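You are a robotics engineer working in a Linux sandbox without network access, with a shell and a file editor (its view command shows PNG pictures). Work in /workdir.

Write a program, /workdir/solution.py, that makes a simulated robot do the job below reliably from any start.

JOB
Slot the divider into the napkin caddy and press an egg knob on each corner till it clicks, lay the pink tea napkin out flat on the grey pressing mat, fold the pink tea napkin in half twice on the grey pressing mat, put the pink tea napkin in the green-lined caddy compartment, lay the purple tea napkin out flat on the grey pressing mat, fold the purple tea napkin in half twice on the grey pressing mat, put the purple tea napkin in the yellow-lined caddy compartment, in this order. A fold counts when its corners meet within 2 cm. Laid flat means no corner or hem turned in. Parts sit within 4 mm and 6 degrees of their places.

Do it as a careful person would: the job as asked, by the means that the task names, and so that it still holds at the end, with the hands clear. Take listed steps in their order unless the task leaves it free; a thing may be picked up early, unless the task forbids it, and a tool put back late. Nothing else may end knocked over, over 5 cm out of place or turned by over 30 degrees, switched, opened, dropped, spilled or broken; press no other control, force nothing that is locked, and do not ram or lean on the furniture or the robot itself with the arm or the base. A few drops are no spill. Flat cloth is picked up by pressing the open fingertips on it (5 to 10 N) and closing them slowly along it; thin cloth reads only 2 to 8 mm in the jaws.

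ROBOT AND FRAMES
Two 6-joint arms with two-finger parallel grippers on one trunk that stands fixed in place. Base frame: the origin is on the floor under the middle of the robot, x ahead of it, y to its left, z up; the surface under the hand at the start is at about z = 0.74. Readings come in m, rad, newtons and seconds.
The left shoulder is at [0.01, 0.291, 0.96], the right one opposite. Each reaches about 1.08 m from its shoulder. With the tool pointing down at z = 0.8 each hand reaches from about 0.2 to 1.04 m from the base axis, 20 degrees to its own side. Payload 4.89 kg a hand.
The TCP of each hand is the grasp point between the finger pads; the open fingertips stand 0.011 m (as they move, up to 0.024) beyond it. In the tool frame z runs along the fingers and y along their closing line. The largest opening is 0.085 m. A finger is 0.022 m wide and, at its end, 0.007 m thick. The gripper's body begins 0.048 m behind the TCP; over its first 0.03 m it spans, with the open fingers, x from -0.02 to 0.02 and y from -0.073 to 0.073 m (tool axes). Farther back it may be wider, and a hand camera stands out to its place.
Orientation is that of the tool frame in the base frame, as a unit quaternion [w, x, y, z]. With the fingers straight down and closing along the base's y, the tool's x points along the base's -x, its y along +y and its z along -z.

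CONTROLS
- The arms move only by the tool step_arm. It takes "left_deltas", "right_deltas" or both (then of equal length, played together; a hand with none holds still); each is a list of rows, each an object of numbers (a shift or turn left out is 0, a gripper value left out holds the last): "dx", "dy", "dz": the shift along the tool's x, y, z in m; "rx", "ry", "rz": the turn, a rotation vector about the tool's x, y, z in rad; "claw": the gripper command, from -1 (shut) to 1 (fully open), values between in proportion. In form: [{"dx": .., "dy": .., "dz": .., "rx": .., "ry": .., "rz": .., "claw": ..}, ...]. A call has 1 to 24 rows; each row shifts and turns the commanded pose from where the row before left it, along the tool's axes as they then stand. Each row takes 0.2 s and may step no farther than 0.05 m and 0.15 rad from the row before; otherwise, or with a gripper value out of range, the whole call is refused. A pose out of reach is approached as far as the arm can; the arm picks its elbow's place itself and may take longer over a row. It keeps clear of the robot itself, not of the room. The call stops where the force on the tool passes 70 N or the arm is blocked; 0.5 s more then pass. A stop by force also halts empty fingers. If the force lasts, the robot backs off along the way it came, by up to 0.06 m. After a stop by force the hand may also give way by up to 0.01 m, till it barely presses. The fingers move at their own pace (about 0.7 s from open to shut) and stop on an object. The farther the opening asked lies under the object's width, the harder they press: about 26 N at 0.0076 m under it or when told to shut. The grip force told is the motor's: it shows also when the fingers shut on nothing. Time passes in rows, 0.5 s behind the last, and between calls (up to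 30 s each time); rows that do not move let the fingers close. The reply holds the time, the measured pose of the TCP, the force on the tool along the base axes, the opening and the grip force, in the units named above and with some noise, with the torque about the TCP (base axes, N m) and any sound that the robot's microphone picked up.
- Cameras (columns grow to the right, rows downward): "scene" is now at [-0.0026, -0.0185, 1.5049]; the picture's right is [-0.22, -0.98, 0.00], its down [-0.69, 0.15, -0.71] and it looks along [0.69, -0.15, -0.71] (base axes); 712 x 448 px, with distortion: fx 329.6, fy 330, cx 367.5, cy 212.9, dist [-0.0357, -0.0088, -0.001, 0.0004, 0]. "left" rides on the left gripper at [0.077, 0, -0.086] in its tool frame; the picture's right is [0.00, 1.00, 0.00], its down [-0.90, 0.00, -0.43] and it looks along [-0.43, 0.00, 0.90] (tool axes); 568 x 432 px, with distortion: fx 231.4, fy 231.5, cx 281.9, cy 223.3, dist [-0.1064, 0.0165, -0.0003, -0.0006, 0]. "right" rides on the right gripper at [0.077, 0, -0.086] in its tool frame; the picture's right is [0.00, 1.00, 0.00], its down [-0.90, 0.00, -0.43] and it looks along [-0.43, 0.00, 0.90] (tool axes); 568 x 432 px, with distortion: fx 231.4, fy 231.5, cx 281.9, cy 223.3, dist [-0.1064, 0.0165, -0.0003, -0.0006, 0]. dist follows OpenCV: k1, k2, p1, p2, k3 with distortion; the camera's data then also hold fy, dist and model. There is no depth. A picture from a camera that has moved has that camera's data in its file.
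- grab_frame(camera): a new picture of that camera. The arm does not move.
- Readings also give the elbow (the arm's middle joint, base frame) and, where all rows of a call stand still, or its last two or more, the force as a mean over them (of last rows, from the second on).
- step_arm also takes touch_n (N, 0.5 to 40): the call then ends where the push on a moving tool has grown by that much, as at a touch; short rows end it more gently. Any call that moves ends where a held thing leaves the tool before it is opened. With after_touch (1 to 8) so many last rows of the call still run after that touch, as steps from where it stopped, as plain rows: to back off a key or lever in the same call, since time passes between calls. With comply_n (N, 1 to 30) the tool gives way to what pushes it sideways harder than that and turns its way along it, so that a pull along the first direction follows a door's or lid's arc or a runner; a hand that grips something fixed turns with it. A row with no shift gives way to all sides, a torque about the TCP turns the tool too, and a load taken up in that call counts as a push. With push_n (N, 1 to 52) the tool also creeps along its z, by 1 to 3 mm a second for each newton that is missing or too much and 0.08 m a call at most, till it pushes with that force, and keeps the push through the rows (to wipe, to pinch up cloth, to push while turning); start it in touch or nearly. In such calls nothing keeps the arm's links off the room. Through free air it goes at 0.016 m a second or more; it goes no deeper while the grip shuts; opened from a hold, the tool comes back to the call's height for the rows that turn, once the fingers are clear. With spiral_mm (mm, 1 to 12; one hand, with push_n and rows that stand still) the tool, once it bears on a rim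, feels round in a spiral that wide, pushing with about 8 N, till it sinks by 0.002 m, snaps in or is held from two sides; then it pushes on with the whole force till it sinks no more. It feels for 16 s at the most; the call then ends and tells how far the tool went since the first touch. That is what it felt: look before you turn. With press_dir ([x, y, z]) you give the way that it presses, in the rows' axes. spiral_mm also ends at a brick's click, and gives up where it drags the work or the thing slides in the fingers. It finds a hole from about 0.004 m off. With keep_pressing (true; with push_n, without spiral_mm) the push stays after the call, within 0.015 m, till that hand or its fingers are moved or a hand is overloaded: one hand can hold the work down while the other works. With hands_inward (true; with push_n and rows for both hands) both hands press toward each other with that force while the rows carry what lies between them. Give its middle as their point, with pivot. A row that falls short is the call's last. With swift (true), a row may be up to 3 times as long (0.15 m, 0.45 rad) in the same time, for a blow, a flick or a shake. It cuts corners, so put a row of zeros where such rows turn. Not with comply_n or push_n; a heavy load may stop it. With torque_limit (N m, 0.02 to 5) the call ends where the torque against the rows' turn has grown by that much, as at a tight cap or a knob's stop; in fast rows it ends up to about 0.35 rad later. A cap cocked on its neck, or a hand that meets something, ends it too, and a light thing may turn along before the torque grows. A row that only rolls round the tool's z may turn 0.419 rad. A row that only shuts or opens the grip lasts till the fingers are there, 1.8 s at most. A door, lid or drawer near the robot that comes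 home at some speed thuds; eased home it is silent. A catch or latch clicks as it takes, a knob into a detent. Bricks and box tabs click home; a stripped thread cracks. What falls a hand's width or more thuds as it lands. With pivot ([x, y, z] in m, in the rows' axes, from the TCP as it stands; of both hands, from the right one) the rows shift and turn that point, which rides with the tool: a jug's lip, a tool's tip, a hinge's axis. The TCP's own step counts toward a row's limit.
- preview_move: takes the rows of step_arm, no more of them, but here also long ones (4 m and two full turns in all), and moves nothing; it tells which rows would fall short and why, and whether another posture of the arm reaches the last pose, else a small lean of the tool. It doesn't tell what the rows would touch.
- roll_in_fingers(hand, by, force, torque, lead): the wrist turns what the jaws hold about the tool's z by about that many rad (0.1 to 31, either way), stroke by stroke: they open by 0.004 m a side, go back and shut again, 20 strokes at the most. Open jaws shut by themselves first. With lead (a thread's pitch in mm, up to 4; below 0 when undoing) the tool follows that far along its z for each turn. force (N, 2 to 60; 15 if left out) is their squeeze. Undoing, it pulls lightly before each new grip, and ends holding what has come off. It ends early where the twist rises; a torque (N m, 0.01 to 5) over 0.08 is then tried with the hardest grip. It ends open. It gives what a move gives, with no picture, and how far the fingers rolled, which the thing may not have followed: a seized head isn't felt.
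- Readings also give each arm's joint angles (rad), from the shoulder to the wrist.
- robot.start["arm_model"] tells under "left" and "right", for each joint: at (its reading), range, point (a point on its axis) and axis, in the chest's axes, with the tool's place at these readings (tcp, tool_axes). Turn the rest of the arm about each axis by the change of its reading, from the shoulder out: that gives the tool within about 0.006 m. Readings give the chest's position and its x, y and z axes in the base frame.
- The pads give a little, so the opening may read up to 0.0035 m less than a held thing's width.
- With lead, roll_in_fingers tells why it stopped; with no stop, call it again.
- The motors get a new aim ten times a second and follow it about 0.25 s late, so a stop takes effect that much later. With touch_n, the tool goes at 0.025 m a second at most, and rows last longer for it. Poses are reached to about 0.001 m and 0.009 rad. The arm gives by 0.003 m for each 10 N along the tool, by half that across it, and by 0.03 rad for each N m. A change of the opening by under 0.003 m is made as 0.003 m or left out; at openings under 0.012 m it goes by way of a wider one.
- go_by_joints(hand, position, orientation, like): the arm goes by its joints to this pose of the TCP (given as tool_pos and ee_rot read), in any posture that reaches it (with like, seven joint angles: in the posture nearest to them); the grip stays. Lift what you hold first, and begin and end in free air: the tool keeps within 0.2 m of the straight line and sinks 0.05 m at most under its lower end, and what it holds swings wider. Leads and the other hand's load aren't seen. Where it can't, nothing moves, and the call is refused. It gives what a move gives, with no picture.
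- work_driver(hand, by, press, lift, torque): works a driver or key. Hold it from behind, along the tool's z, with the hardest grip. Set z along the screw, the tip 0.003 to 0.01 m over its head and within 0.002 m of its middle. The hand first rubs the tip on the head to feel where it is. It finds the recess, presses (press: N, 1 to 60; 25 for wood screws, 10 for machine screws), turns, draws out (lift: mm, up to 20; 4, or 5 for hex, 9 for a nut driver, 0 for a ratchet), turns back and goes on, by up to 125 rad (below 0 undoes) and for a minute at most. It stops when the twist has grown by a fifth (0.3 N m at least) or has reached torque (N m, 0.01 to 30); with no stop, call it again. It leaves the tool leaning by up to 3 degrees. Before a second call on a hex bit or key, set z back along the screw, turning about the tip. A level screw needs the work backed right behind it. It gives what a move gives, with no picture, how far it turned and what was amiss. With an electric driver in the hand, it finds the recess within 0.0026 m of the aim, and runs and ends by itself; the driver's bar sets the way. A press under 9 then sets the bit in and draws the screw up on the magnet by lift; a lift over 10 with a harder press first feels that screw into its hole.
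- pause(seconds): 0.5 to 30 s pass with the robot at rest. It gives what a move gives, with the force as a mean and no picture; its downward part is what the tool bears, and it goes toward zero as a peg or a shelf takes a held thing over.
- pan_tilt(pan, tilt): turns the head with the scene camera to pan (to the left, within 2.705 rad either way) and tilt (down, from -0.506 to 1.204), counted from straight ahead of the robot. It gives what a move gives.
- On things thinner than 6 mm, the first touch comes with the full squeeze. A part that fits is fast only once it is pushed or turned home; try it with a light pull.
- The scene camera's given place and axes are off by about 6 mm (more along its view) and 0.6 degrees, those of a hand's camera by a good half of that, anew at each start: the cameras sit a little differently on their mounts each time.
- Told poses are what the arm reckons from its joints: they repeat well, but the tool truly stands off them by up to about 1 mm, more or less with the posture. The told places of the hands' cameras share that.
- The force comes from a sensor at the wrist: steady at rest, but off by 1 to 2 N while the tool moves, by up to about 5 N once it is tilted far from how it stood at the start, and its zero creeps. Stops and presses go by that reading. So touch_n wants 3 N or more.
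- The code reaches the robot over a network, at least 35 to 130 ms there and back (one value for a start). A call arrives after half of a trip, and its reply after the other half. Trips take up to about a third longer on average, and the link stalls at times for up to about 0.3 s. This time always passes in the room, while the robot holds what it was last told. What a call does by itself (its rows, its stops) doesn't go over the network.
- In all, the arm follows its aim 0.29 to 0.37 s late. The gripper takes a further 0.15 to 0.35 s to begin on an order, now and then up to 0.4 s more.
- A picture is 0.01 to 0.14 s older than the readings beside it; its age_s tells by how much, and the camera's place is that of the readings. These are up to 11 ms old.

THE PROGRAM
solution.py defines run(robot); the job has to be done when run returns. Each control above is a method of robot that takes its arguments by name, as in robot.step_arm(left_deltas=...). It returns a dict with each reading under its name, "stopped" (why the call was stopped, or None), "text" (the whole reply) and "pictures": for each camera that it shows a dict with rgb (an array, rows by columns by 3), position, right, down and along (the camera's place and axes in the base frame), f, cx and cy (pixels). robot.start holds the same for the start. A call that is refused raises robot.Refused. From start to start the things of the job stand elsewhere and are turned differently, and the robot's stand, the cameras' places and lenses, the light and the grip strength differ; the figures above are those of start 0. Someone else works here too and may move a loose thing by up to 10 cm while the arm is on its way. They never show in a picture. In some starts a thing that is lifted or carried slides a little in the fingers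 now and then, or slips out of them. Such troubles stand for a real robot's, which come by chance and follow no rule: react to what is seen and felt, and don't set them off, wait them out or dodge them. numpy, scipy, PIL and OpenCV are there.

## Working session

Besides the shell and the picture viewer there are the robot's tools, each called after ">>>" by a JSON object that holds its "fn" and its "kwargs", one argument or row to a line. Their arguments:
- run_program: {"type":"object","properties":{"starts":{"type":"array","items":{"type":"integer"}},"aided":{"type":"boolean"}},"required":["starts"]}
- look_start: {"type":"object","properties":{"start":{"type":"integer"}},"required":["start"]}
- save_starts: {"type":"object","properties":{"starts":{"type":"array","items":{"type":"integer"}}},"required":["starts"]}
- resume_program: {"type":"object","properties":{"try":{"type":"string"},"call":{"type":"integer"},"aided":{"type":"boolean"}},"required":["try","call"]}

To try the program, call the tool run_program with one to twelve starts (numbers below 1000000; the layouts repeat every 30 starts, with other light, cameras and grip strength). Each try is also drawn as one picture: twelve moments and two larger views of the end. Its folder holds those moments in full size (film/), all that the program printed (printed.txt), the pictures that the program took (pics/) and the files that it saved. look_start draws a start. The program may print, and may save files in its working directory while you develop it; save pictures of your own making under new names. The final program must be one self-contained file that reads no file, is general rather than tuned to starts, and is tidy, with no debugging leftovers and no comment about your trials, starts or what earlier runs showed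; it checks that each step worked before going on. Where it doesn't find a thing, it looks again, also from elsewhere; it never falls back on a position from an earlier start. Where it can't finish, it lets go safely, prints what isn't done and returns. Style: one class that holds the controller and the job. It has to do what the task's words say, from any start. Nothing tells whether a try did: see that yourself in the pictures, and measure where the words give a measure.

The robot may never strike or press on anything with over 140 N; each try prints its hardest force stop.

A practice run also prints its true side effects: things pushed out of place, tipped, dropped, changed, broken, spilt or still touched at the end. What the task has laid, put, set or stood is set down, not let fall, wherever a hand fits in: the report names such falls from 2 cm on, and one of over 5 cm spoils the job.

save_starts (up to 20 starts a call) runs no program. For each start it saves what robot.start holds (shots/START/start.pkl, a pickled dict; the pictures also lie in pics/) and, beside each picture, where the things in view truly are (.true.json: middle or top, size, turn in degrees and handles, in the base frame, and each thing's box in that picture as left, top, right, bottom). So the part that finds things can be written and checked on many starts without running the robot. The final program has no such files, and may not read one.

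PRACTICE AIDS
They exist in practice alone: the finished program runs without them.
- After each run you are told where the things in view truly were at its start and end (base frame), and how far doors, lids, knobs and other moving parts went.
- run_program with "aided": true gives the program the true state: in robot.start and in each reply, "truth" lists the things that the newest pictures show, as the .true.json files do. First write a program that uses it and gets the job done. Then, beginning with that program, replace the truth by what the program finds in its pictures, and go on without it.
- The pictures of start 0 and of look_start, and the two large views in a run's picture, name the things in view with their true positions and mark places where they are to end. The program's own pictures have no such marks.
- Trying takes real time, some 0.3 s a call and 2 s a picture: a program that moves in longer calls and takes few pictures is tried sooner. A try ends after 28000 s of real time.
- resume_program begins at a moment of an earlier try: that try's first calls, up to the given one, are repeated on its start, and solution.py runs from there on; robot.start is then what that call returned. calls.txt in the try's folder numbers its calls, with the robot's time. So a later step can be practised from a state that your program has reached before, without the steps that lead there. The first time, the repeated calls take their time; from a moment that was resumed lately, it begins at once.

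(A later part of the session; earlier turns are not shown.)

```bash
cd /workdir; cat src/00_head.py src/10_motion.py
```

```text
"""Assemble the napkin caddy, then flatten, fold and stow two tea napkins.

A hand's pose is (x, y, z, yaw, lean, roll): yaw turns the downward tool about
the vertical, lean tips the fingers away from the camera's side, and roll tips
them along their closing line. A frame is (x, y, yaw) on the table.
"""
from collections import namedtuple
from functools import partial
from itertools import chain

import cv2
import numpy as np
from scipy.optimize import least_squares
from scipy.spatial.transform import Rotation

HANDS = ("left", "right")
SIDE = {"left": 1.0, "right": -1.0}
SQUARE = np.array([[1.0, 1], [1, -1], [-1, -1], [-1, 1]])

# Arm and gripper geometry (m).
SHOULDER = (0.06, 0.42, 0.96)
ARM_SPAN, ARM_OFFSET, WRIST_LINK, TOOL_LENGTH, FLANGE = 0.809, 0.134, 0.1, 0.242, 0.14
WRIST_GAP = 0.094  # between the axes of the two wrists
WALL_GAPS = (0.05, 0.058, 0.072)  # from the wall to the camera, the flange and the wrist
HAND_CAMERA = np.array([0.077, 0.0, -0.086])
JAW, FINGER_HALF = 0.085, 0.011
OPEN_TIP, TIP = 0.011, 0.0245  # the fingertips beyond the TCP, open and shut

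# The things of the job (m).
TABLE_Z, MAT_Z, MAT_HALF = 0.740, 0.745, 0.19
RIM_Z, LINING_Z, PEG_Z = 0.773, 0.748, 0.7765
CADDY_HALF = (0.206, 0.098)
PEG = (0.196, 0.085)
COMPARTMENT = 0.096
DIVIDER_HALF, DIVIDER_THICK, DIVIDER_Z, DIVIDER_TOP = 0.098, 0.010, 0.772, 0.797
SLOT_RISE = 0.007  # from the mat up to the slots' floor
EGG_Z, EGG_RISE = 0.760, 0.028  # an egg's middle on the mat, and from there up to a peg
EGG_HOLD = 0.015  # the TCP above a held egg's middle
NAPKIN = 0.30
DRAG_RISE = 0.075  # the fingertips over the mat while they drag a napkin

# Ways to take cloth at its edge: the jaws' opening, the outer finger's gap to the
# edge, the hand's roll, its push and the height from which it comes down.
Bite = namedtuple("Bite", "width gap roll force hover")
HEAP_BITE = Bite(0.040, 0.006, 0.06, 8.0, 0.08)
HEM_BITE = Bite(0.026, 0.006, 0.05, 6.0, 0.03)
FOLD_BITE = Bite(0.026, 0.006, 0.04, 8.0, 0.03)
DOUBLE_BITE = Bite(0.036, 0.005, 0.075, 10.0, 0.03)
STOW_BITE = Bite(0.036, 0.005, 0.09, 10.0, 0.03)
FOLD_INSETS = ((0.02, 0.02), (0.014, 0.025))
FOLD_TILT = (0.75, 0.75)
STOW_TILT = 0.0
MOST_LAYS = 12
# How the left and the right hand may lean away from each other, the best first.
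LEANS = ((0, 0), (0.15, 0.15), (0.27, 0.27), (0.36, 0.36), (0.1, 0.45), (0.45, 0.1),
         (-0.15, 0), (0, -0.15), (-0.3, 0), (0, -0.3))

# Colours as (tint, warmth) against the mat's grey: least and most of each.
COLOURS = {
    "wood": ((-0.32, -0.07), (0.22, 0.70)),
    "grey": ((-0.12, 0.12), (-0.25, 0.18)),
    "green": ((-1.30, -0.45), (-0.20, 0.50)),
    "yellow": ((-1.50, -0.42), (0.62, 2.00)),
    "brown": ((-0.10, 0.25), (0.36, 1.30)),
    "blue": ((-0.40, 0.08), (-1.30, -0.32)),
}


class Job:
    """The controller and the job."""

    class Stuck(Exception):
        """A step cannot be finished."""

    def __init__(self, robot):
        self.robot = robot
        self.reading = robot.start
        self.aim, self.pose = {}, {}
        for hand in HANDS:
            self.pose[hand] = np.zeros(6)
            self.resync(hand)
        self.mount = {camera: np.zeros(6) for camera in ("scene",) + HANDS}
        self.grey = {camera: np.array([0.05, 0.15]) for camera in self.mount}
        self.heard = set()
        self.table = self.mat = self.caddy = None

    # ------------------------------------------------------------ geometry

    @staticmethod
    def wrap(angle, period=2 * np.pi):
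        return (angle + period / 2) % period - period / 2

    @staticmethod
    def heading(angle):
        return np.array([np.cos(angle), np.sin(angle)])

    @staticmethod
    def bearing(vector):
        return float(np.arctan2(vector[1], vector[0]))

    @staticmethod
    def unit(vector):
        return vector / max(np.linalg.norm(vector), 1e-9)

    @staticmethod
    def across(vector):
        return np.array([-vector[1], vector[0]])

    @staticmethod
    def rotation(yaw, lean, roll=0.0):
        return Rotation.from_euler("ZXY", [yaw, roll, np.pi - lean])

    @staticmethod
    def posed(place, z, yaw, lean=0.0, roll=0.0):
        return np.array([place[0], place[1], z, yaw, lean, roll])

    @staticmethod
    def raised(pose, dz):
        return pose + [0, 0, dz, 0, 0, 0]

    def placed(self, frame, points):
        """Points given in a frame (x, y, yaw) on the table, in the base frame."""
        points = np.array(points, float)
        along = self.heading(frame[2])
        points[..., :2] = frame[:2] + points[..., :1] * along + points[..., 1:2] * self.across(along)
        return points

    def outward(self, hand, point):
        """Bearing of the arm's plane when the hand stands over a point."""
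        offset = np.asarray(point[:2]) - [SHOULDER[0], SIDE[hand] * SHOULDER[1]]
        return self.bearing(offset) + SIDE[hand] * np.arcsin(min(ARM_OFFSET / np.linalg.norm(offset), 1.0))

    def skeleton(self, hand, pose):
        """Where the camera, the flange and the wrist's three joints are in a pose."""
        rotation = self.rotation(*pose[3:])
        camera, flange, wrist = pose[:3] + rotation.apply([HAND_CAMERA, [0, 0, -FLANGE], [0, 0, -TOOL_LENGTH]])
        normal = np.append(self.across(self.heading(self.outward(hand, wrist))), 0.0)
        bend = wrist - WRIST_LINK * self.unit(np.cross(flange - wrist, normal))
        return np.array([camera, flange, wrist, bend, bend + SIDE[hand] * ARM_OFFSET * normal])

    def reachable(self, hand, pose):
        """Whether the arm can take a pose and stays clear of the wall behind the table."""
        joints = self.skeleton(hand, pose)
        if self.table is not None and np.max(joints[:3, 0] + WALL_GAPS) > self.table[:, 0].max():
            return False
        span = np.linalg.norm(joints[-1] - np.array(SHOULDER) * [1, SIDE[hand], 1])
        return 0.2 < span < ARM_SPAN and abs(pose[3] - self.outward(hand, joints[2])) < 2.9

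    def apart(self, poses):
        """Whether the two wrists keep clear of each other in these poses."""
        if len(poses) < 2:
            return True
        left, right = (np.vstack([joints[:1], *np.linspace(joints[1:-1], joints[2:], 6)])
                       for joints in (self.skeleton(hand, poses[hand]) for hand in HANDS))
        return np.linalg.norm(left[:, None] - right, axis=2).min() > WRIST_GAP

    def within_reach(self, hand, pose):
        """The pose, drawn toward the shoulder as far as it needs."""
        pose = np.array(pose, float)
        for _ in range(60):
            if self.reachable(hand, pose):
                break
            pose[:2] -= 0.01 * self.heading(self.outward(hand, pose))
        return pose

    # -------------------------------------------------------------- motion

    def measured(self, hand):
        w, x, y, z = self.reading[hand + "_ee_rot"]
        return np.array(self.reading[hand + "_tool_pos"]), Rotation.from_quat([x, y, z, w])

    def height(self, hand):
        return self.reading[hand + "_tool_pos"][2]

    def opening(self, hand):
        return self.reading[hand + "_opening"]

    def resync(self, hand):
        """Take the commanded pose to be the measured one."""
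        position, rotation = self.aim[hand] = self.measured(hand)
        closing, tool = rotation.apply([[0, 1.0, 0], [0, 0, 1.0]])
        yaw = self.bearing(closing) - np.pi / 2
        yaw = self.pose[hand][3] + self.wrap(yaw - self.pose[hand][3])
        roll = np.arcsin(closing[2])
        lean = np.arctan2(tool[:2] @ self.heading(yaw), -tool[2] / np.cos(roll))
        self.pose[hand] = np.array([*position, yaw, lean, roll])

    def move(self, paths, jaws=None, step=0.048, rest=0, **options):
        """Take each hand through its poses, in step with the other; True if all rows ran."""
        paths = {hand: np.vstack([self.pose[hand], path]) for hand, path in paths.items()}
        legs = np.array([np.diff(path, axis=0) for path in paths.values()])
        counts = np.maximum(np.linalg.norm(legs[..., :3], axis=2) / step,
                            np.linalg.norm(legs[..., 3:], axis=2) / 0.135).max(axis=0)
        counts = np.maximum(np.ceil(counts - 1e-6), 1).astype(int)
        stations = {}
        for hand, path in paths.items():
            parts = [np.linspace(a, b, n + 1)[1:] for a, b, n in zip(path, path[1:], counts)]
            stations[hand] = np.vstack(parts + [path[-1]] * rest)
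        total = counts.sum() + rest
        for first in range(0, total, 24):
            if not self.play({hand: rows[first:first + 24] for hand, rows in stations.items()}, jaws, options):
                return False
        return True

    def rows(self, start, poses):
        """The rows that lead a tool from a position and rotation through poses."""
        rows = []
        for pose in poses:
            (position, rotation), start = start, (pose[:3], self.rotation(*pose[3:]))
            shift = rotation.inv().apply(pose[:3] - position)
            turn = (rotation.inv() * start[1]).as_rotvec()
            rows.append(dict(zip(("dx", "dy", "dz", "rx", "ry", "rz"), map(float, [*shift, *turn]))))
        return rows

    def play(self, stations, jaws, options):
        """One step_arm call with a row for each station."""
        deltas = {}
        for hand, poses in stations.items():
            grip = {} if jaws is None else {"claw": float(np.clip(2 * jaws / JAW - 1, -1, 1))}
            deltas[hand + "_deltas"] = [dict(row, **grip) for row in self.rows(self.aim[hand], poses)]
            self.pose[hand] = np.array(poses[-1])
            self.aim[hand] = (poses[-1][:3], self.rotation(*poses[-1][3:]))
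        self.reading = self.robot.step_arm(**deltas, **options)
        self.heard.update(sound for sound in ("snap",) if sound in self.reading["text"])
        whole = not self.reading["stopped"] and "out of reach" not in self.reading["text"]
        for hand in stations:
            astray = np.linalg.norm(self.measured(hand)[0] - self.aim[hand][0]) > 0.004
            free = np.linalg.norm(self.reading[hand + "_ft_force"]) < 5.0
            if not whole or (astray and free):
                self.resync(hand)
        return whole

    def arrive(self, hand, pose, jaws=None):
        """Go to a pose and take out what the readings show to be left over."""
        pose = np.array(pose, float)
        self.move({hand: [pose]}, jaws, rest=1)
        for _ in range(3):
            position, rotation = self.measured(hand)
            turn = (rotation.inv() * self.rotation(*pose[3:])).magnitude()
            if np.linalg.norm(position[:2] - pose[:2]) < 0.0005 and turn < 0.007:
                break
            self.aim[hand] = ((position + pose[:3]) / 2, rotation)
            self.move({hand: [pose]}, rest=1)

    def shifted(self, hand, dz):
        return self.raised(self.pose[hand], dz)

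    def set_jaws(self, hands, width):
        self.move({hand: [self.pose[hand]] for hand in hands}, width)

    def routes(self, goals, clearance):
        """Ways to poses over a height that clears everything on the table. Two hands that are to
        work close together take their attitudes first and then close in."""
        apart = goals["left"][:2] - goals["right"][:2] if len(goals) > 1 else np.ones(2)
        paths = {}
        for hand, goal in goals.items():
            start, over = self.pose[hand].copy(), np.array(goal, float)
            start[2], over[2] = max(start[2], clearance), max(over[2], clearance)
            wide = over + SIDE[hand] * np.append(0.05 * self.unit(apart) + [0, 0.12], np.zeros(4))
            stops = (start, wide, over) if np.linalg.norm(apart) < 0.35 else (start, over)
            paths[hand] = [self.within_reach(hand, stop) for stop in stops] + [goal]
        return paths

    def travel(self, goals, jaws=None, clearance=0.90):
        return self.move(self.routes(goals, clearance), jaws, rest=1)

    def parking(self, hand):
        return self.posed((0.46, SIDE[hand] * 0.56), 1.08, 0.0)

    def park(self, hands=HANDS):
        away = {hand: self.parking(hand) for hand in hands
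                if np.linalg.norm(self.pose[hand] - self.parking(hand)) > 0.02}
        if away:
            self.travel(away)
```

```bash
cd /workdir; cat src/20_camera.py src/30_survey.py
```

```text
    # ------------------------------------------------------------- cameras

    def shoot(self, camera):
        picture = dict(self.robot.grab_frame(camera=camera)["pictures"][camera], name=camera)
        if camera in HANDS:
            picture.update(jaws=self.opening(camera), tool=self.measured(camera))
        return picture

    def viewpoint(self, hand, target, height, yaw):
        """A pose from which the hand's camera sees a point clear of the fingers."""
        for back in np.arange(0.0, 0.5, 0.01):
            offset = back * self.heading(self.outward(hand, target))
            lean = np.arctan2(offset @ self.heading(yaw), height) - 0.14
            lens = np.append(np.asarray(target[:2]) - offset, MAT_Z + height)
            pose = np.array([*(lens - self.rotation(yaw, lean).apply(HAND_CAMERA)), yaw, lean, 0.0])
            if self.reachable(hand, pose):
                break
        return pose

    def look(self, hand, target, height, yaw):
        empty = self.reading[hand + "_gripper_force"] < 1.0
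        self.travel({hand: self.viewpoint(hand, target, height, yaw)}, JAW if empty else None, 0.86)
        return self.shoot(hand)

    def lens(self, picture):
        """The camera's place and axes (rows: right, down, along), with its mount's error taken out."""
        axes = np.array([picture["right"], picture["down"], picture["along"]])
        error = self.mount[picture["name"]]
        return picture["position"] + error[:3] @ axes, Rotation.from_rotvec(error[3:]).as_matrix() @ axes

    def project(self, picture, points):
        """Pixels of points in the base frame; those outside the lens's field get (-1, -1)."""
        position, axes = self.lens(picture)
        local = (np.asarray(points) - position) @ axes.T
        x, y = (local[..., i] / np.maximum(local[..., 2], 1e-3) for i in (0, 1))
        k1, k2, p1, p2, k3 = picture["dist"]
        r2 = x * x + y * y
        gain = 1 + r2 * (k1 + r2 * (k2 + r2 * k3))
        u = picture["f"] * (x * gain + 2 * p1 * x * y + p2 * (r2 + 2 * x * x)) + picture["cx"]
        v = picture["fy"] * (y * gain + 2 * p2 * x * y + p1 * (r2 + 2 * y * y)) + picture["cy"]
        return np.where((r2 < 3.2)[..., None], np.stack([u, v], axis=-1), -1.0)

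    def rays(self, picture, pixels):
        matrix = np.array([[picture["f"], 0, picture["cx"]], [0, picture["fy"], picture["cy"]], [0, 0, 1.0]])
        flat = cv2.undistortPointsIter(np.reshape(pixels, (-1, 1, 2)).astype(float), matrix,
                                       np.asarray(picture["dist"], float), None, None,
                                       (cv2.TERM_CRITERIA_COUNT, 30, 0))[:, 0]
        return np.column_stack([flat, np.ones(len(flat))]) @ self.lens(picture)[1]

    def on_plane(self, picture, pixels, z):
        """Where the rays of pixels meet the level z."""
        position, rays = self.lens(picture)[0], self.rays(picture, pixels)
        return (position + rays * ((z - position[2]) / rays[:, 2:]))[:, :2].reshape(np.shape(pixels))

    def sample(self, picture, points):
        """The picture's colours at points of the base frame, and which of them are in view."""
        pixels = self.project(picture, points).astype(np.float32)
        u, v = pixels[..., 0], pixels[..., 1]
        rows, columns = picture["rgb"].shape[:2]
        seen = (u > 1) & (u < columns - 2) & (v > 1) & (v < rows - 2)
        if picture["name"] in HANDS:
            aside, below = np.abs(u - picture["cx"]), v - picture["cy"]
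            gap = 1700 * picture["jaws"] / 2 - 8
            seen &= (below < np.maximum(8, 0.75 * (aside - gap - 45))) | ((aside < gap) & (below < 120))
        return cv2.remap(picture["rgb"].astype(np.float32), u, v, cv2.INTER_LINEAR), seen

    def chroma(self, picture, rgb):
        """Tint (green to magenta) and warmth (blue to orange), which shade leaves alone."""
        red, green, blue = np.moveaxis(np.log(rgb + 4.0), -1, 0)
        return np.stack([red + blue - 2 * green, red - blue], axis=-1) - self.grey[picture["name"]]

    def overhead(self, picture, centre, half, z, cell):
        """The picture redrawn as a map of the level z: rows run along y, columns along x."""
        steps = np.arange(-round(half / cell), round(half / cell) + 1) * cell
        x, y = np.meshgrid(centre[0] + steps, centre[1] + steps)
        rgb, seen = self.sample(picture, np.stack([x, y, np.full_like(x, z)], axis=-1))
        rgb = cv2.GaussianBlur(rgb, (0, 0), 0.8)
        return dict(rgb=rgb, chroma=self.chroma(picture, rgb), seen=seen, cell=cell,
                    xy=np.stack([x, y], axis=-1))

    @staticmethod
    def coloured(view, colour):
        low, high = np.array(COLOURS[colour]).T
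        within = np.all((view["chroma"] > low) & (view["chroma"] < high), axis=-1)
        return within & view["seen"] & (view["rgb"].max(axis=-1) > 45)

    @staticmethod
    def inside(view, polygon, margin=0.0):
        """The part of a map that lies in a polygon, grown or shrunk by a margin."""
        mask = np.zeros(view["seen"].shape, np.uint8)
        corners = [np.round((polygon - view["xy"][0, 0]) / view["cell"]).astype(np.int32)]
        cv2.fillPoly(mask, corners, 1)
        if margin:
            cv2.polylines(mask, corners, True, int(margin > 0), max(round(2 * abs(margin) / view["cell"]), 1))
        return mask > 0

    @staticmethod
    def blobs(view, mask, least, smooth=0.0):
        """Connected patches of at least that area and thicker than smooth, largest first."""
        size = 2 * int(smooth / view["cell"] / 2) + 1
        kernel = cv2.getStructuringElement(cv2.MORPH_ELLIPSE, (size, size))
        mask = cv2.morphologyEx(mask.astype(np.uint8), cv2.MORPH_OPEN, kernel)
        count, labels, stats, _ = cv2.connectedComponentsWithStats(mask)
        areas = stats[:, cv2.CC_STAT_AREA] * view["cell"] ** 2
        return [labels == i for i in sorted(range(1, count), key=lambda i: -areas[i]) if areas[i] >= least]

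    @staticmethod
    def hull(points):
        return cv2.convexHull(np.asarray(points, np.float32))[:, 0].astype(float)

    @staticmethod
    def box(points):
        """Middle, half sides (the longer first) and bearing of the smallest box round points."""
        centre, size, angle = cv2.minAreaRect(np.asarray(points, np.float32))
        return np.array(centre), np.sort(size)[::-1] / 2, np.radians(angle + 90 * (size[0] < size[1]))

    # ------------------------------------------------- fitting to outlines

    @staticmethod
    def rectangle(centre, half, low, high, weights):
        """Edges of a rectangle: ends, outward normal, the level that shows from outside and from
        inside, and the mix of red, green and blue that rises outward across them."""
        edges = []
        for normal in np.array([[1.0, 0], [0, 1], [-1, 0], [0, -1]]):
            middle, run = centre + normal * half, normal[::-1] * np.maximum(np.array(half) - 0.015, 0.003)
            edges.append((middle - run, middle + run, normal, low, high, np.array(weights, float)))
        return edges

    def edge_marks(self, picture, frame, edges, reach):
        """Pixels at which the picture shows the edges of a thing that stands near frame."""
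        steps = np.linspace(-reach, reach, 41)
        eye = self.lens(picture)[0][:2] - frame[:2]
        eye = np.array([eye @ self.heading(frame[2]), eye @ self.across(self.heading(frame[2]))])
        marks = []
        for start, end, normal, outer, inner, weights in edges:
            z = outer if (eye - start) @ normal > 0 else inner
            local = np.linspace(start, end, 30)[:, None] + steps[:, None] * normal
            points = self.placed(frame, np.concatenate([local, np.full(local.shape[:2] + (1,), z)], axis=-1))
            rgb, seen = self.sample(picture, points)
            profile = cv2.GaussianBlur((rgb @ weights).astype(np.float32), (0, 0), 1.5, sigmaY=0.01)
            slope = np.gradient(profile, axis=1)
            rows, peak = np.arange(len(slope)), slope[:, 3:-3].argmax(axis=1) + 3
            left, top, right = (slope[rows, peak + i] for i in (-1, 0, 1))
            rise = profile[rows, np.minimum(peak + 6, 40)] - profile[rows, np.maximum(peak - 6, 0)]
            good = seen.all(axis=1) & (rise > 12) & (top > left) & (top > right)
            part = 0.5 * (left - right) / np.minimum(left - 2 * top + right, -1e-6)
            found = points[rows, peak] + part[:, None] * (points[rows, peak + 1] - points[rows, peak])
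            if good.sum() >= 4:
                marks.append((picture, self.project(picture, found[good]), z, normal, start @ normal))
        return marks

    def finger_marks(self, picture):
        """Pixels at which a hand's picture shows the inner edges of its two open fingertips."""
        position, rotation = picture["tool"]
        ys = np.outer([1, -1], picture["jaws"] / 2 + np.linspace(-0.012, 0.012, 81))
        points = position + rotation.apply(np.column_stack([0 * ys.ravel(), ys.ravel(), 0 * ys.ravel() + OPEN_TIP]))
        light = np.log(self.sample(picture, points.reshape(2, 81, 3))[0].sum(axis=-1) + 12)
        edge = np.gradient(cv2.GaussianBlur(light, (0, 0), 2.0, sigmaY=0.01), axis=1).argmin(axis=1)
        return self.project(picture, points.reshape(2, 81, 3)[[0, 1], edge])

    def off_middle(self, picture, pixels):
        """How far the middle between two pixels, at the fingertips, seems to lie aside of the tool's axis."""
        position, rotation = picture["tool"]
        origin, rays = (rotation.inv().apply(part) for part in (self.lens(picture)[0] - position,
                                                                 self.rays(picture, pixels)))
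        return np.mean(origin[1] + rays[:, 1] * (OPEN_TIP - origin[2]) / rays[:, 2])

    def fit(self, pictures, frame, edges, reaches, calibrate=()):
        """Refine a thing's frame, and the mounts of the cameras named, on its edges in pictures.
        Returns the frame and how many marks lie on the edges."""
        def misses(values):
            for index, camera in enumerate(calibrate):
                self.mount[camera] = values[3 + 6 * index:9 + 6 * index]
            gaps = [(self.on_plane(picture, pixels, z) - values[:2])
                    @ self.placed(np.array([0, 0, values[2]]), normal) - offset
                    for picture, pixels, z, normal, offset in marks]
            aside = np.repeat([self.off_middle(*pair) for pair in fingers], 40)
            return np.concatenate(gaps + [aside, values[3:] * 0.15, (values[:3] - frame) * 0.01]) * 1000

        fingers = [(picture, self.finger_marks(picture)) for picture in pictures if calibrate and "tool" in picture]
        values = np.concatenate([frame] + [self.mount[camera] for camera in calibrate])
        for reach in reaches:
            marks = [mark for picture in pictures for mark in self.edge_marks(picture, values[:3], edges, reach)]
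            if not marks:
                return frame, 0
            values = least_squares(misses, values, loss="soft_l1", f_scale=reach * 50, x_scale=0.01).x
        return values[:3], int(np.sum(np.abs(misses(values)[:-len(values) - 40 * len(fingers)]) < 2.0))

    def round_outline(self, picture, centre, z, radii, weights):
        """Fit an ellipse to the rim of a round thing at the level z, across which a mix of red, green
        and blue falls. Returns its middle, half axes (the longer first) and bearing, or None."""
        steps = np.linspace(*radii, 40)
        rays = self.heading(np.linspace(0, 2 * np.pi, 48, endpoint=False)).T
        for _ in range(3):
            points = centre + rays[:, None] * steps[:, None]
            rgb, _ = self.sample(picture, np.concatenate([points, np.full((48, 40, 1), z)], axis=-1))
            profile = cv2.GaussianBlur((rgb @ weights).astype(np.float32), (0, 0), 1.5, sigmaY=0.7)
            if np.median(profile[:, 0] - profile[:, -1]) < 8:
                return None
            rim = points[np.arange(48), np.gradient(profile, axis=1).argmin(axis=1)]
            for keep in (42, 36, 36):
                middle, size, angle = cv2.fitEllipse((1000 * rim).astype(np.float32))
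                local = self.placed(np.array([0, 0, -np.radians(angle)]), 1000 * rim - middle)
                rim = rim[np.argsort(np.abs(np.linalg.norm(2 * local / size, axis=1) - 1))[:keep]]
            if not np.linalg.norm(np.array(middle) / 1000 - centre) < radii[1]:
                return None
            centre = np.array(middle) / 1000
        return centre, np.sort(size)[::-1] / 2000, np.radians(angle + 90 * (size[0] < size[1]))

    # -------------------------------------------------------------- survey

    def mat_edges(self):
        return self.rectangle(np.zeros(2), (MAT_HALF, MAT_HALF), TABLE_Z, MAT_Z, (1, 0, -1))

    def caddy_edges(self):
        edges = self.rectangle(np.zeros(2), CADDY_HALF, TABLE_Z, RIM_Z, (1, 0, -1))
        for sign in (1, -1):
            lining = self.rectangle(np.array([sign * COMPARTMENT, 0]), (0.09, 0.09), RIM_Z, LINING_Z, (0, -1, 1))
            for start, end, normal, outer, inner, weights in lining:
                on_floor = normal[0] == -sign
                edges.append((start, end, normal, inner if on_floor else outer, inner, weights))
        return edges

    def table_view(self, picture, z=MAT_Z, cell=0.003):
        return self.overhead(picture, (0.75, -0.1), 0.95, z, cell)

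    def spot_mat(self, picture):
        """The mat's rough frame: a grey square with wood around it."""
        view = self.table_view(picture, cell=0.004)
        wood = self.coloured(view, "wood")
        grey = cv2.morphologyEx(self.coloured(view, "grey").astype(np.uint8), cv2.MORPH_CLOSE, np.ones((3, 3), np.uint8))
        for patch in self.blobs(view, grey, 0.05, 0.035):
            centre, half, yaw = self.box(view["xy"][patch])
            frame = np.array([*centre, self.wrap(yaw, np.pi / 2)])
            square = self.placed(frame, MAT_HALF * SQUARE)
            around = self.inside(view, square, 0.04) & ~self.inside(view, square, 0.01)
            if np.abs(half - MAT_HALF).max() < 0.035 and wood[around].mean() > 0.3:
                return frame
        return None

    def spot_table(self, picture):
        """The corners of the wooden top on which the mat lies."""
        view = self.overhead(picture, self.mat, 0.7, TABLE_Z, 0.002)
        mat = self.inside(view, self.placed(self.mat, MAT_HALF * SQUARE), 0.01)
        top = max(self.blobs(view, self.coloured(view, "wood") | mat, 0.1, 0.02), key=lambda patch: patch[mat].sum())
        xs, ys = (np.ma.masked_where(~top, view["xy"][..., axis]) for axis in (0, 1))
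        xs = xs[mat.any(axis=1)]
        near, far, right, left = (np.percentile(ends.compressed(), share) for ends, share in (
            (xs.min(axis=1), 40), (xs.max(axis=1), 30), (ys.min(axis=0), 20), (ys.max(axis=0), 80)))
        return np.array([[far, left], [far, right], [near, right], [near, left]])

    def on_mat(self, point, margin=0.0):
        return np.abs(self.placed(self.mat * [0, 0, -1], point[:2] - self.mat[:2])).max() < MAT_HALF + margin

    def balance(self, picture):
        """Take the camera's colour cast from the mat."""
        view = self.overhead(picture, self.mat, MAT_HALF - 0.02, MAT_Z, 0.005)
        if view["seen"].mean() > 0.3:
            self.grey[picture["name"]] += np.median(view["chroma"][view["seen"]], axis=0)

    def calibrate(self, pictures):
        """Place the mat and correct the cameras' mounts by its edges."""
        self.mat, _ = self.fit(pictures, self.mat, self.mat_edges(), (0.03,))
        self.mat, marks = self.fit(pictures, self.mat, self.mat_edges(), (0.018, 0.008), tuple(self.mount))
        for picture in {picture["name"]: picture for picture in pictures}.values():
            self.balance(picture)
        return marks > 40 * len(pictures)

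    def survey(self):
        self.park()
        pan, tilt = self.reading["head pan, tilt"]
        for turn in (0.0, 0.3, -0.3):
            if turn:
                self.reading = self.robot.pan_tilt(pan=pan + turn, tilt=tilt)
            pictures = [self.shoot("scene")]
            self.mat = self.spot_mat(pictures[0])
            if self.mat is None:
                continue
            self.table = self.spot_table(pictures[0])
            for hand in HANDS:
                for swing, height in ((1.5, 0.38), (0.0, 0.30), (-1.5, 0.38)):
                    yaw = self.outward(hand, self.mat) - SIDE[hand] * swing
                    pictures.append(self.look(hand, self.mat, height, yaw))
                self.park([hand])
            if self.calibrate(pictures):
                self.table = self.spot_table(pictures[0])
                return
        raise self.Stuck("the pressing mat was not found")

    def spot_caddy(self, picture):
        """The caddy's rough frame, with x toward the green lining."""
        view = self.table_view(picture, LINING_Z + 0.01, 0.004)
        on_table = self.inside(view, self.table)
        linings = [self.blobs(view, self.coloured(view, colour) & on_table, 0.006, 0.015)
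                   for colour in ("green", "yellow")]
        if not all(linings):
            return None
        green, yellow = (view["xy"][found[0]].mean(axis=0) for found in linings)
        return np.array([*(green + yellow) / 2, self.bearing(green - yellow)])

    def views_of_table(self):
        """Pictures that cover the table between them, taken one by one as they are asked for."""
        self.park()
        yield self.shoot("scene")
        for hand, aside in (("right", 0.0), ("right", -0.36), ("left", 0.34)):
            self.park([other for other in HANDS if other != hand])
            for ahead in (0.0, 0.22):
                target = self.mat[:2] + [ahead, aside]
                yield self.look(hand, target, 0.38, self.outward(hand, target))

    def locate_caddy(self):
        """Measure the caddy's frame from above, wherever it is now; returns the picture."""
        def guesses():
            if self.caddy is not None:
                yield self.caddy
            yield from map(self.spot_caddy, self.views_of_table())

        for guess in guesses():
            for _ in range(0 if guess is None else 2):
                self.park(["left"])
                picture = self.look("right", guess, 0.30, self.wrap(guess[2], np.pi) + np.pi / 2)
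                rough = self.spot_caddy(picture)
                if rough is None:
                    break
                frame, marks = self.fit([picture], rough, self.caddy_edges(), (0.025, 0.01, 0.005))
                if marks > 130 and np.linalg.norm(frame[:2] - guess[:2]) < 0.04:
                    self.caddy = frame
                    return picture
                guess = rough
        raise self.Stuck("the caddy was not found")
```

```bash
cd /workdir; cat src/40_assembly.py
```

```text
    # ------------------------------------------------------------- divider

    def spot_divider(self, picture, near):
        """Rough frame and half width of the brown board nearest to a place in a picture, or None."""
        view = self.table_view(picture, DIVIDER_Z, 0.002)
        brown = self.coloured(view, "brown") & self.inside(view, self.table, -0.015)
        boxes = [self.box(view["xy"][patch]) for patch in self.blobs(view, brown, 0.001, 0.005)]
        boards = [(np.array([*centre, bearing]), half[1]) for centre, half, bearing in boxes
                  if 0.6 < half[0] / DIVIDER_HALF < 1.3 and half[1] < 0.04]
        return min(boards, key=lambda board: np.linalg.norm(board[0][:2] - near[:2]), default=None)

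    def locate_divider(self):
        """The standing divider's frame, from above."""
        edges = self.rectangle(np.zeros(2), (DIVIDER_HALF, DIVIDER_THICK / 2), DIVIDER_Z, DIVIDER_Z, (-1, 1, 0))
        for picture in self.views_of_table():
            found = self.spot_divider(picture, self.mat)
            for _ in range(0 if found is None else 3):
                guess = found[0]
                self.park(["left"])
                picture = self.look("right", guess, 0.24, self.wrap(guess[2] + np.pi / 2, np.pi))
                found = self.spot_divider(picture, guess)
                if found is None:
                    break
                if np.linalg.norm(found[0][:2] - guess[:2]) < 0.015:
                    if found[1] > 0.018:
                        raise self.Stuck("the divider lies on its side")
                    slid = [np.append(self.placed(found[0], [shift, 0]), found[0][2]) for shift in (0, 0.015, -0.015)]
                    frame, marks = max((self.fit([picture], start, edges, (0.012, 0.008)) for start in slid),
                                       key=lambda fitted: fitted[1])
                    return frame if marks > 70 else found[0]
        raise self.Stuck("the divider was not found")

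    def feel_top(self, frame):
        """The height of the divider's arch, by a touch with the shut fingertips."""
        over = self.posed(frame, DIVIDER_TOP + 0.04 + TIP, self.wrap(frame[2] + np.pi / 2, np.pi))
        self.travel({"right": over}, jaws=0.0, clearance=0.86)
        self.move({"right": [self.shifted("right", -0.07)]}, touch_n=4.0)
        top = self.height("right") - TIP
        self.move({"right": [over]})
        return top

    def divider_in_slots(self, picture):
        view = self.overhead(picture, self.caddy, 0.11, DIVIDER_Z + SLOT_RISE, 0.001)
        strip = self.placed(self.caddy, [[0.01, 0.09], [-0.01, 0.09], [-0.01, -0.09], [0.01, -0.09]])
        return self.coloured(view, "brown")[self.inside(view, strip)].mean() > 0.15

    def slot_divider(self):
        seat, home = DIVIDER_TOP + SLOT_RISE, False
        for _ in range(6):
            if self.divider_in_slots(self.locate_caddy()):
                divider = self.caddy + [0, 0, np.pi / 2]
                top = seat if home else self.feel_top(divider)
                if abs(top - seat) < 0.003:
                    return
            else:
                divider = self.locate_divider()
                top = DIVIDER_TOP if self.on_mat(divider) else self.feel_top(divider)
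            log('divider', divider, top, 'caddy', self.caddy)
            home = top > DIVIDER_Z and self.carry_divider(divider, top)
        raise self.Stuck("the divider does not sit in its slots")

    def carry_divider(self, divider, top):
        """Take the divider by its arch and push it into the slots; True if it went all the way down."""
        seat = DIVIDER_TOP + SLOT_RISE
        yaw = self.wrap(divider[2] - np.pi / 2, np.pi) + np.pi / 2
        grasp = self.posed(divider, top, yaw)
        self.travel({"right": self.raised(grasp, 0.04)}, jaws=0.032, clearance=0.86)
        self.arrive("right", grasp)
        self.set_jaws(["right"], 0.0)
        over = self.posed(self.caddy, seat + 0.028, yaw + self.wrap(self.caddy[2] + np.pi / 2 - yaw, np.pi))
        home = False
        for aside in (0.0, 0.002, -0.002):
            over[:2] = self.caddy[:2] + aside * self.heading(self.caddy[2])
            held = abs(self.opening("right") - DIVIDER_THICK) < 0.004
            if home or not held or not self.travel({"right": over}, clearance=seat + 0.038):
                break
            self.arrive("right", over)
            self.move({"right": [self.shifted("right", -0.034)]}, touch_n=5.0)
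            self.press_down("right", 8.0, rest=4)
            if self.height("right") > seat + 0.015:
                self.press_down("right", 12.0, spiral_mm=4)
            if self.height("right") > seat + 0.003:
                twists = np.outer([1, 2, 1, 0, -1, -2, -1, 0], [0, 0, 0, 0.02, 0, 0])
                self.move({"right": self.pose["right"] + twists}, push_n=12.0)
            self.press_down("right", 15.0)
            home = self.height("right") < seat + 0.002
            self.resync("right")
        self.let_go("right", 0.032)
        return home

    def let_go(self, hand, width, lift=0.05):
        """Ease off any push, open and rise."""
        self.resync(hand)
        self.set_jaws([hand], width)
        self.move({hand: [self.within_reach(hand, self.shifted(hand, lift))]}, rest=1)

    # ---------------------------------------------------------------- eggs

    def pegs(self):
        return self.placed(self.caddy, [[a * PEG[0], b * PEG[1]] for a in (1, -1) for b in (1, -1)])

    def spot_eggs(self, picture, z=EGG_Z):
        """Rough places of all egg knobs in a picture."""
        view = self.table_view(picture, z, 0.002)
        blueness = (view["rgb"] @ [-1, 0, 1]).astype(np.float32)
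        standout = cv2.morphologyEx(blueness, cv2.MORPH_TOPHAT, np.ones((21, 21), np.uint8))
        blue = self.coloured(view, "blue") & (standout > 25) & self.inside(view, self.table, -0.005)
        return [view["xy"][patch].mean(axis=0) for patch in self.blobs(view, blue, 1.5e-4, 0.006)
                if patch.sum() * view["cell"] ** 2 < 2e-3 and np.median(view["chroma"][patch][:, 0]) < -0.04]

    def egg_outline(self, picture, near, z):
        outline = self.round_outline(picture, np.asarray(near[:2]), z, (0.006, 0.024), (-1, 0, 1))
        return outline if outline and 0.010 < outline[1][1] < 0.0145 else None

    def near_peg(self, picture, egg):
        """Whether an egg seen at that place on the table's level would be on a peg at a peg's level."""
        raised = self.on_plane(picture, self.project(picture, np.append(egg, EGG_Z)), EGG_Z + EGG_RISE)
        return np.linalg.norm(self.pegs() - raised, axis=1).min() < 0.008

    def locate_egg(self):
        """A loose egg's outline from straight above: the one farthest from the robot."""
        def pictures():
            yield self.look("right", self.mat, 0.32, self.outward("right", self.mat))
            yield from self.views_of_table()

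        for picture in pictures():
            eggs = [egg for egg in self.spot_eggs(picture) if not self.near_peg(picture, egg)]
            for egg in sorted(eggs, key=lambda egg: egg[0]):
                for _ in range(2):
                    self.park(["left"])
                    close = self.look("right", egg, 0.17, self.outward("right", egg))
                    seen = [other for other in self.spot_eggs(close) if not self.near_peg(close, other)]
                    nearest = min(seen, key=lambda other: np.linalg.norm(other - egg), default=None)
                    outline = None if nearest is None else self.egg_outline(close, nearest, EGG_Z)
                    if outline is None:
                        break
                    if np.linalg.norm(outline[0] - egg) < 0.015:
                        return outline
                    egg = outline[0]
        raise self.Stuck("no loose egg knob was found")

    def egg_pose(self, centre, z, yaw, lean):
        """The hand's pose with an egg's middle at that place."""
        return self.posed(centre - EGG_HOLD * np.tan(lean) * self.heading(yaw), z + EGG_HOLD, yaw, lean)

    def peg_attitude(self, *places):
        """Yaw (from outward) and the least lean with which the hand can work at all these places."""
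        for swing, lean in [(0.0, lean) for lean in (0.0, 0.1, -0.1, 0.2, -0.2, 0.3, -0.3, 0.4)] + \
                           [(2.88, -lean) for lean in np.arange(0.4, 0.95, 0.05)]:
            if all(self.reachable("right", self.egg_pose(place, z, self.outward("right", place) + swing, lean))
                   for place in places for z in (EGG_Z, EGG_Z + EGG_RISE + 0.015)):
                return swing, lean
        raise self.Stuck("a corner of the caddy is out of reach")

    def held_egg(self, picture):
        """The row of the held egg's middle in a picture of the right hand."""
        position, rotation = picture["tool"]
        column, row = np.round(self.project(picture, position + rotation.apply([0, 0, EGG_HOLD]))).astype(int)
        warmth = self.chroma(picture, cv2.GaussianBlur(picture["rgb"], (0, 0), 1.2))[..., 1]
        slope = np.gradient(warmth[row - 48:row + 42, column - 5:column + 6].mean(axis=1))
        return (slope[:45].argmin() + slope[45:].argmax()) / 2

    def sight_peg(self, index, swing):
        """Measure a peg's place from above; with the picture."""
        for _ in range(3):
            peg = self.pegs()[index]
            picture = self.look("right", peg, 0.18, self.outward("right", peg) + swing)
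            outline = self.round_outline(picture, peg, PEG_Z, (0.001, 0.007), (1, -0.5, -0.8))
            if outline and np.linalg.norm(outline[0] - peg) < 0.004 and 0.002 < outline[1][1] < 0.0045:
                return outline[0], picture
            self.locate_caddy()
        return self.pegs()[index], picture

    def holds_egg(self):
        return 0.018 < self.opening("right") < 0.034

    def fit_egg(self, index):
        """Fetch an egg and press it on a peg; True if it clicked."""
        centre, half, bearing = self.locate_egg()
        swing, lean = self.peg_attitude(centre, self.pegs()[index])
        grasp = self.egg_pose(centre, EGG_Z, self.outward("right", centre) + swing, lean)
        self.travel({"right": self.raised(grasp, 0.04)}, jaws=0.046, clearance=0.84)
        self.arrive("right", grasp)
        grip = self.measured("right")[1].inv().apply(np.append(centre, EGG_Z) - self.measured("right")[0]) * [1, 0, 1]
        self.set_jaws(["right"], 0.0)
        if not self.holds_egg():
            self.let_go("right", 0.046)
            return False
        taken = self.held_egg(self.shoot("right"))
        peg, picture = self.sight_peg(index, swing)
        log('egg', centre, half, 'grip', grip, 'taken', taken, 'carried', self.held_egg(picture), 'peg', peg, peg - self.pegs()[index], swing, lean)
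        if self.holds_egg() and abs(self.held_egg(picture) - taken) > 3.5:
            self.travel({"right": self.raised(grasp, 0.02)}, clearance=0.84)
            self.move({"right": [self.shifted("right", -0.022)]}, touch_n=3.0)
            self.let_go("right", 0.046)
            return False
        pose = self.posed(peg, EGG_Z + EGG_RISE + 0.012, self.outward("right", peg) + swing, lean)
        pose[:3] -= self.rotation(*pose[3:]).apply(grip)
        if not (self.holds_egg() and self.travel({"right": pose}, clearance=0.84)):
            return False
        self.arrive("right", pose)
        self.heard.clear()
        self.move({"right": [self.shifted("right", -0.016)]}, touch_n=4.0)
        self.press_down("right", 7.0)
        on_top = self.height("right") > pose[2] - 0.008
        self.press_down("right", 28.0, **({"spiral_mm": 4} if on_top else {}))
        self.let_go("right", 0.046, 0.04)
        for _ in range(2):
            if "snap" not in self.heard and self.egg_on_peg(peg):
                self.thumb(peg, pose[3], lean)
        return "snap" in self.heard

    def press_down(self, hand, force, rest=2, **options):
        down = self.aim[hand][1].inv().apply([0, 0, -1.0])
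        self.move({hand: [self.pose[hand]]}, rest=rest, push_n=force, press_dir=down.tolist(), **options)

    def egg_on_peg(self, peg):
        outline = self.egg_outline(self.shoot("right"), peg, EGG_Z + EGG_RISE)
        return outline is not None and np.linalg.norm(outline[0] - peg) < 0.006

    def thumb(self, peg, yaw, lean):
        """Press a seated egg home from above with the shut fingertips."""
        touch = np.array([-0.009 * np.sign(lean) * (abs(lean) > 0.05), 0, TIP])
        top = np.append(peg, EGG_Z + EGG_RISE + 0.016 + 0.014) - self.rotation(yaw, lean).apply(touch)
        self.set_jaws(["right"], 0.0)
        self.arrive("right", [*top, yaw, lean, 0.0])
        self.move({"right": [self.shifted("right", -0.02)]}, touch_n=4.0)
        self.press_down("right", 32.0, rest=6)
        self.move({"right": [self.within_reach("right", self.shifted("right", 0.05))]}, rest=1)
        self.set_jaws(["right"], 0.046)

    def fit_eggs(self):
        for index in range(4):
            for _ in range(5):
                if self.fit_egg(index):
                    break
                self.locate_caddy()
            else:
                raise self.Stuck("an egg knob did not click on")
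```

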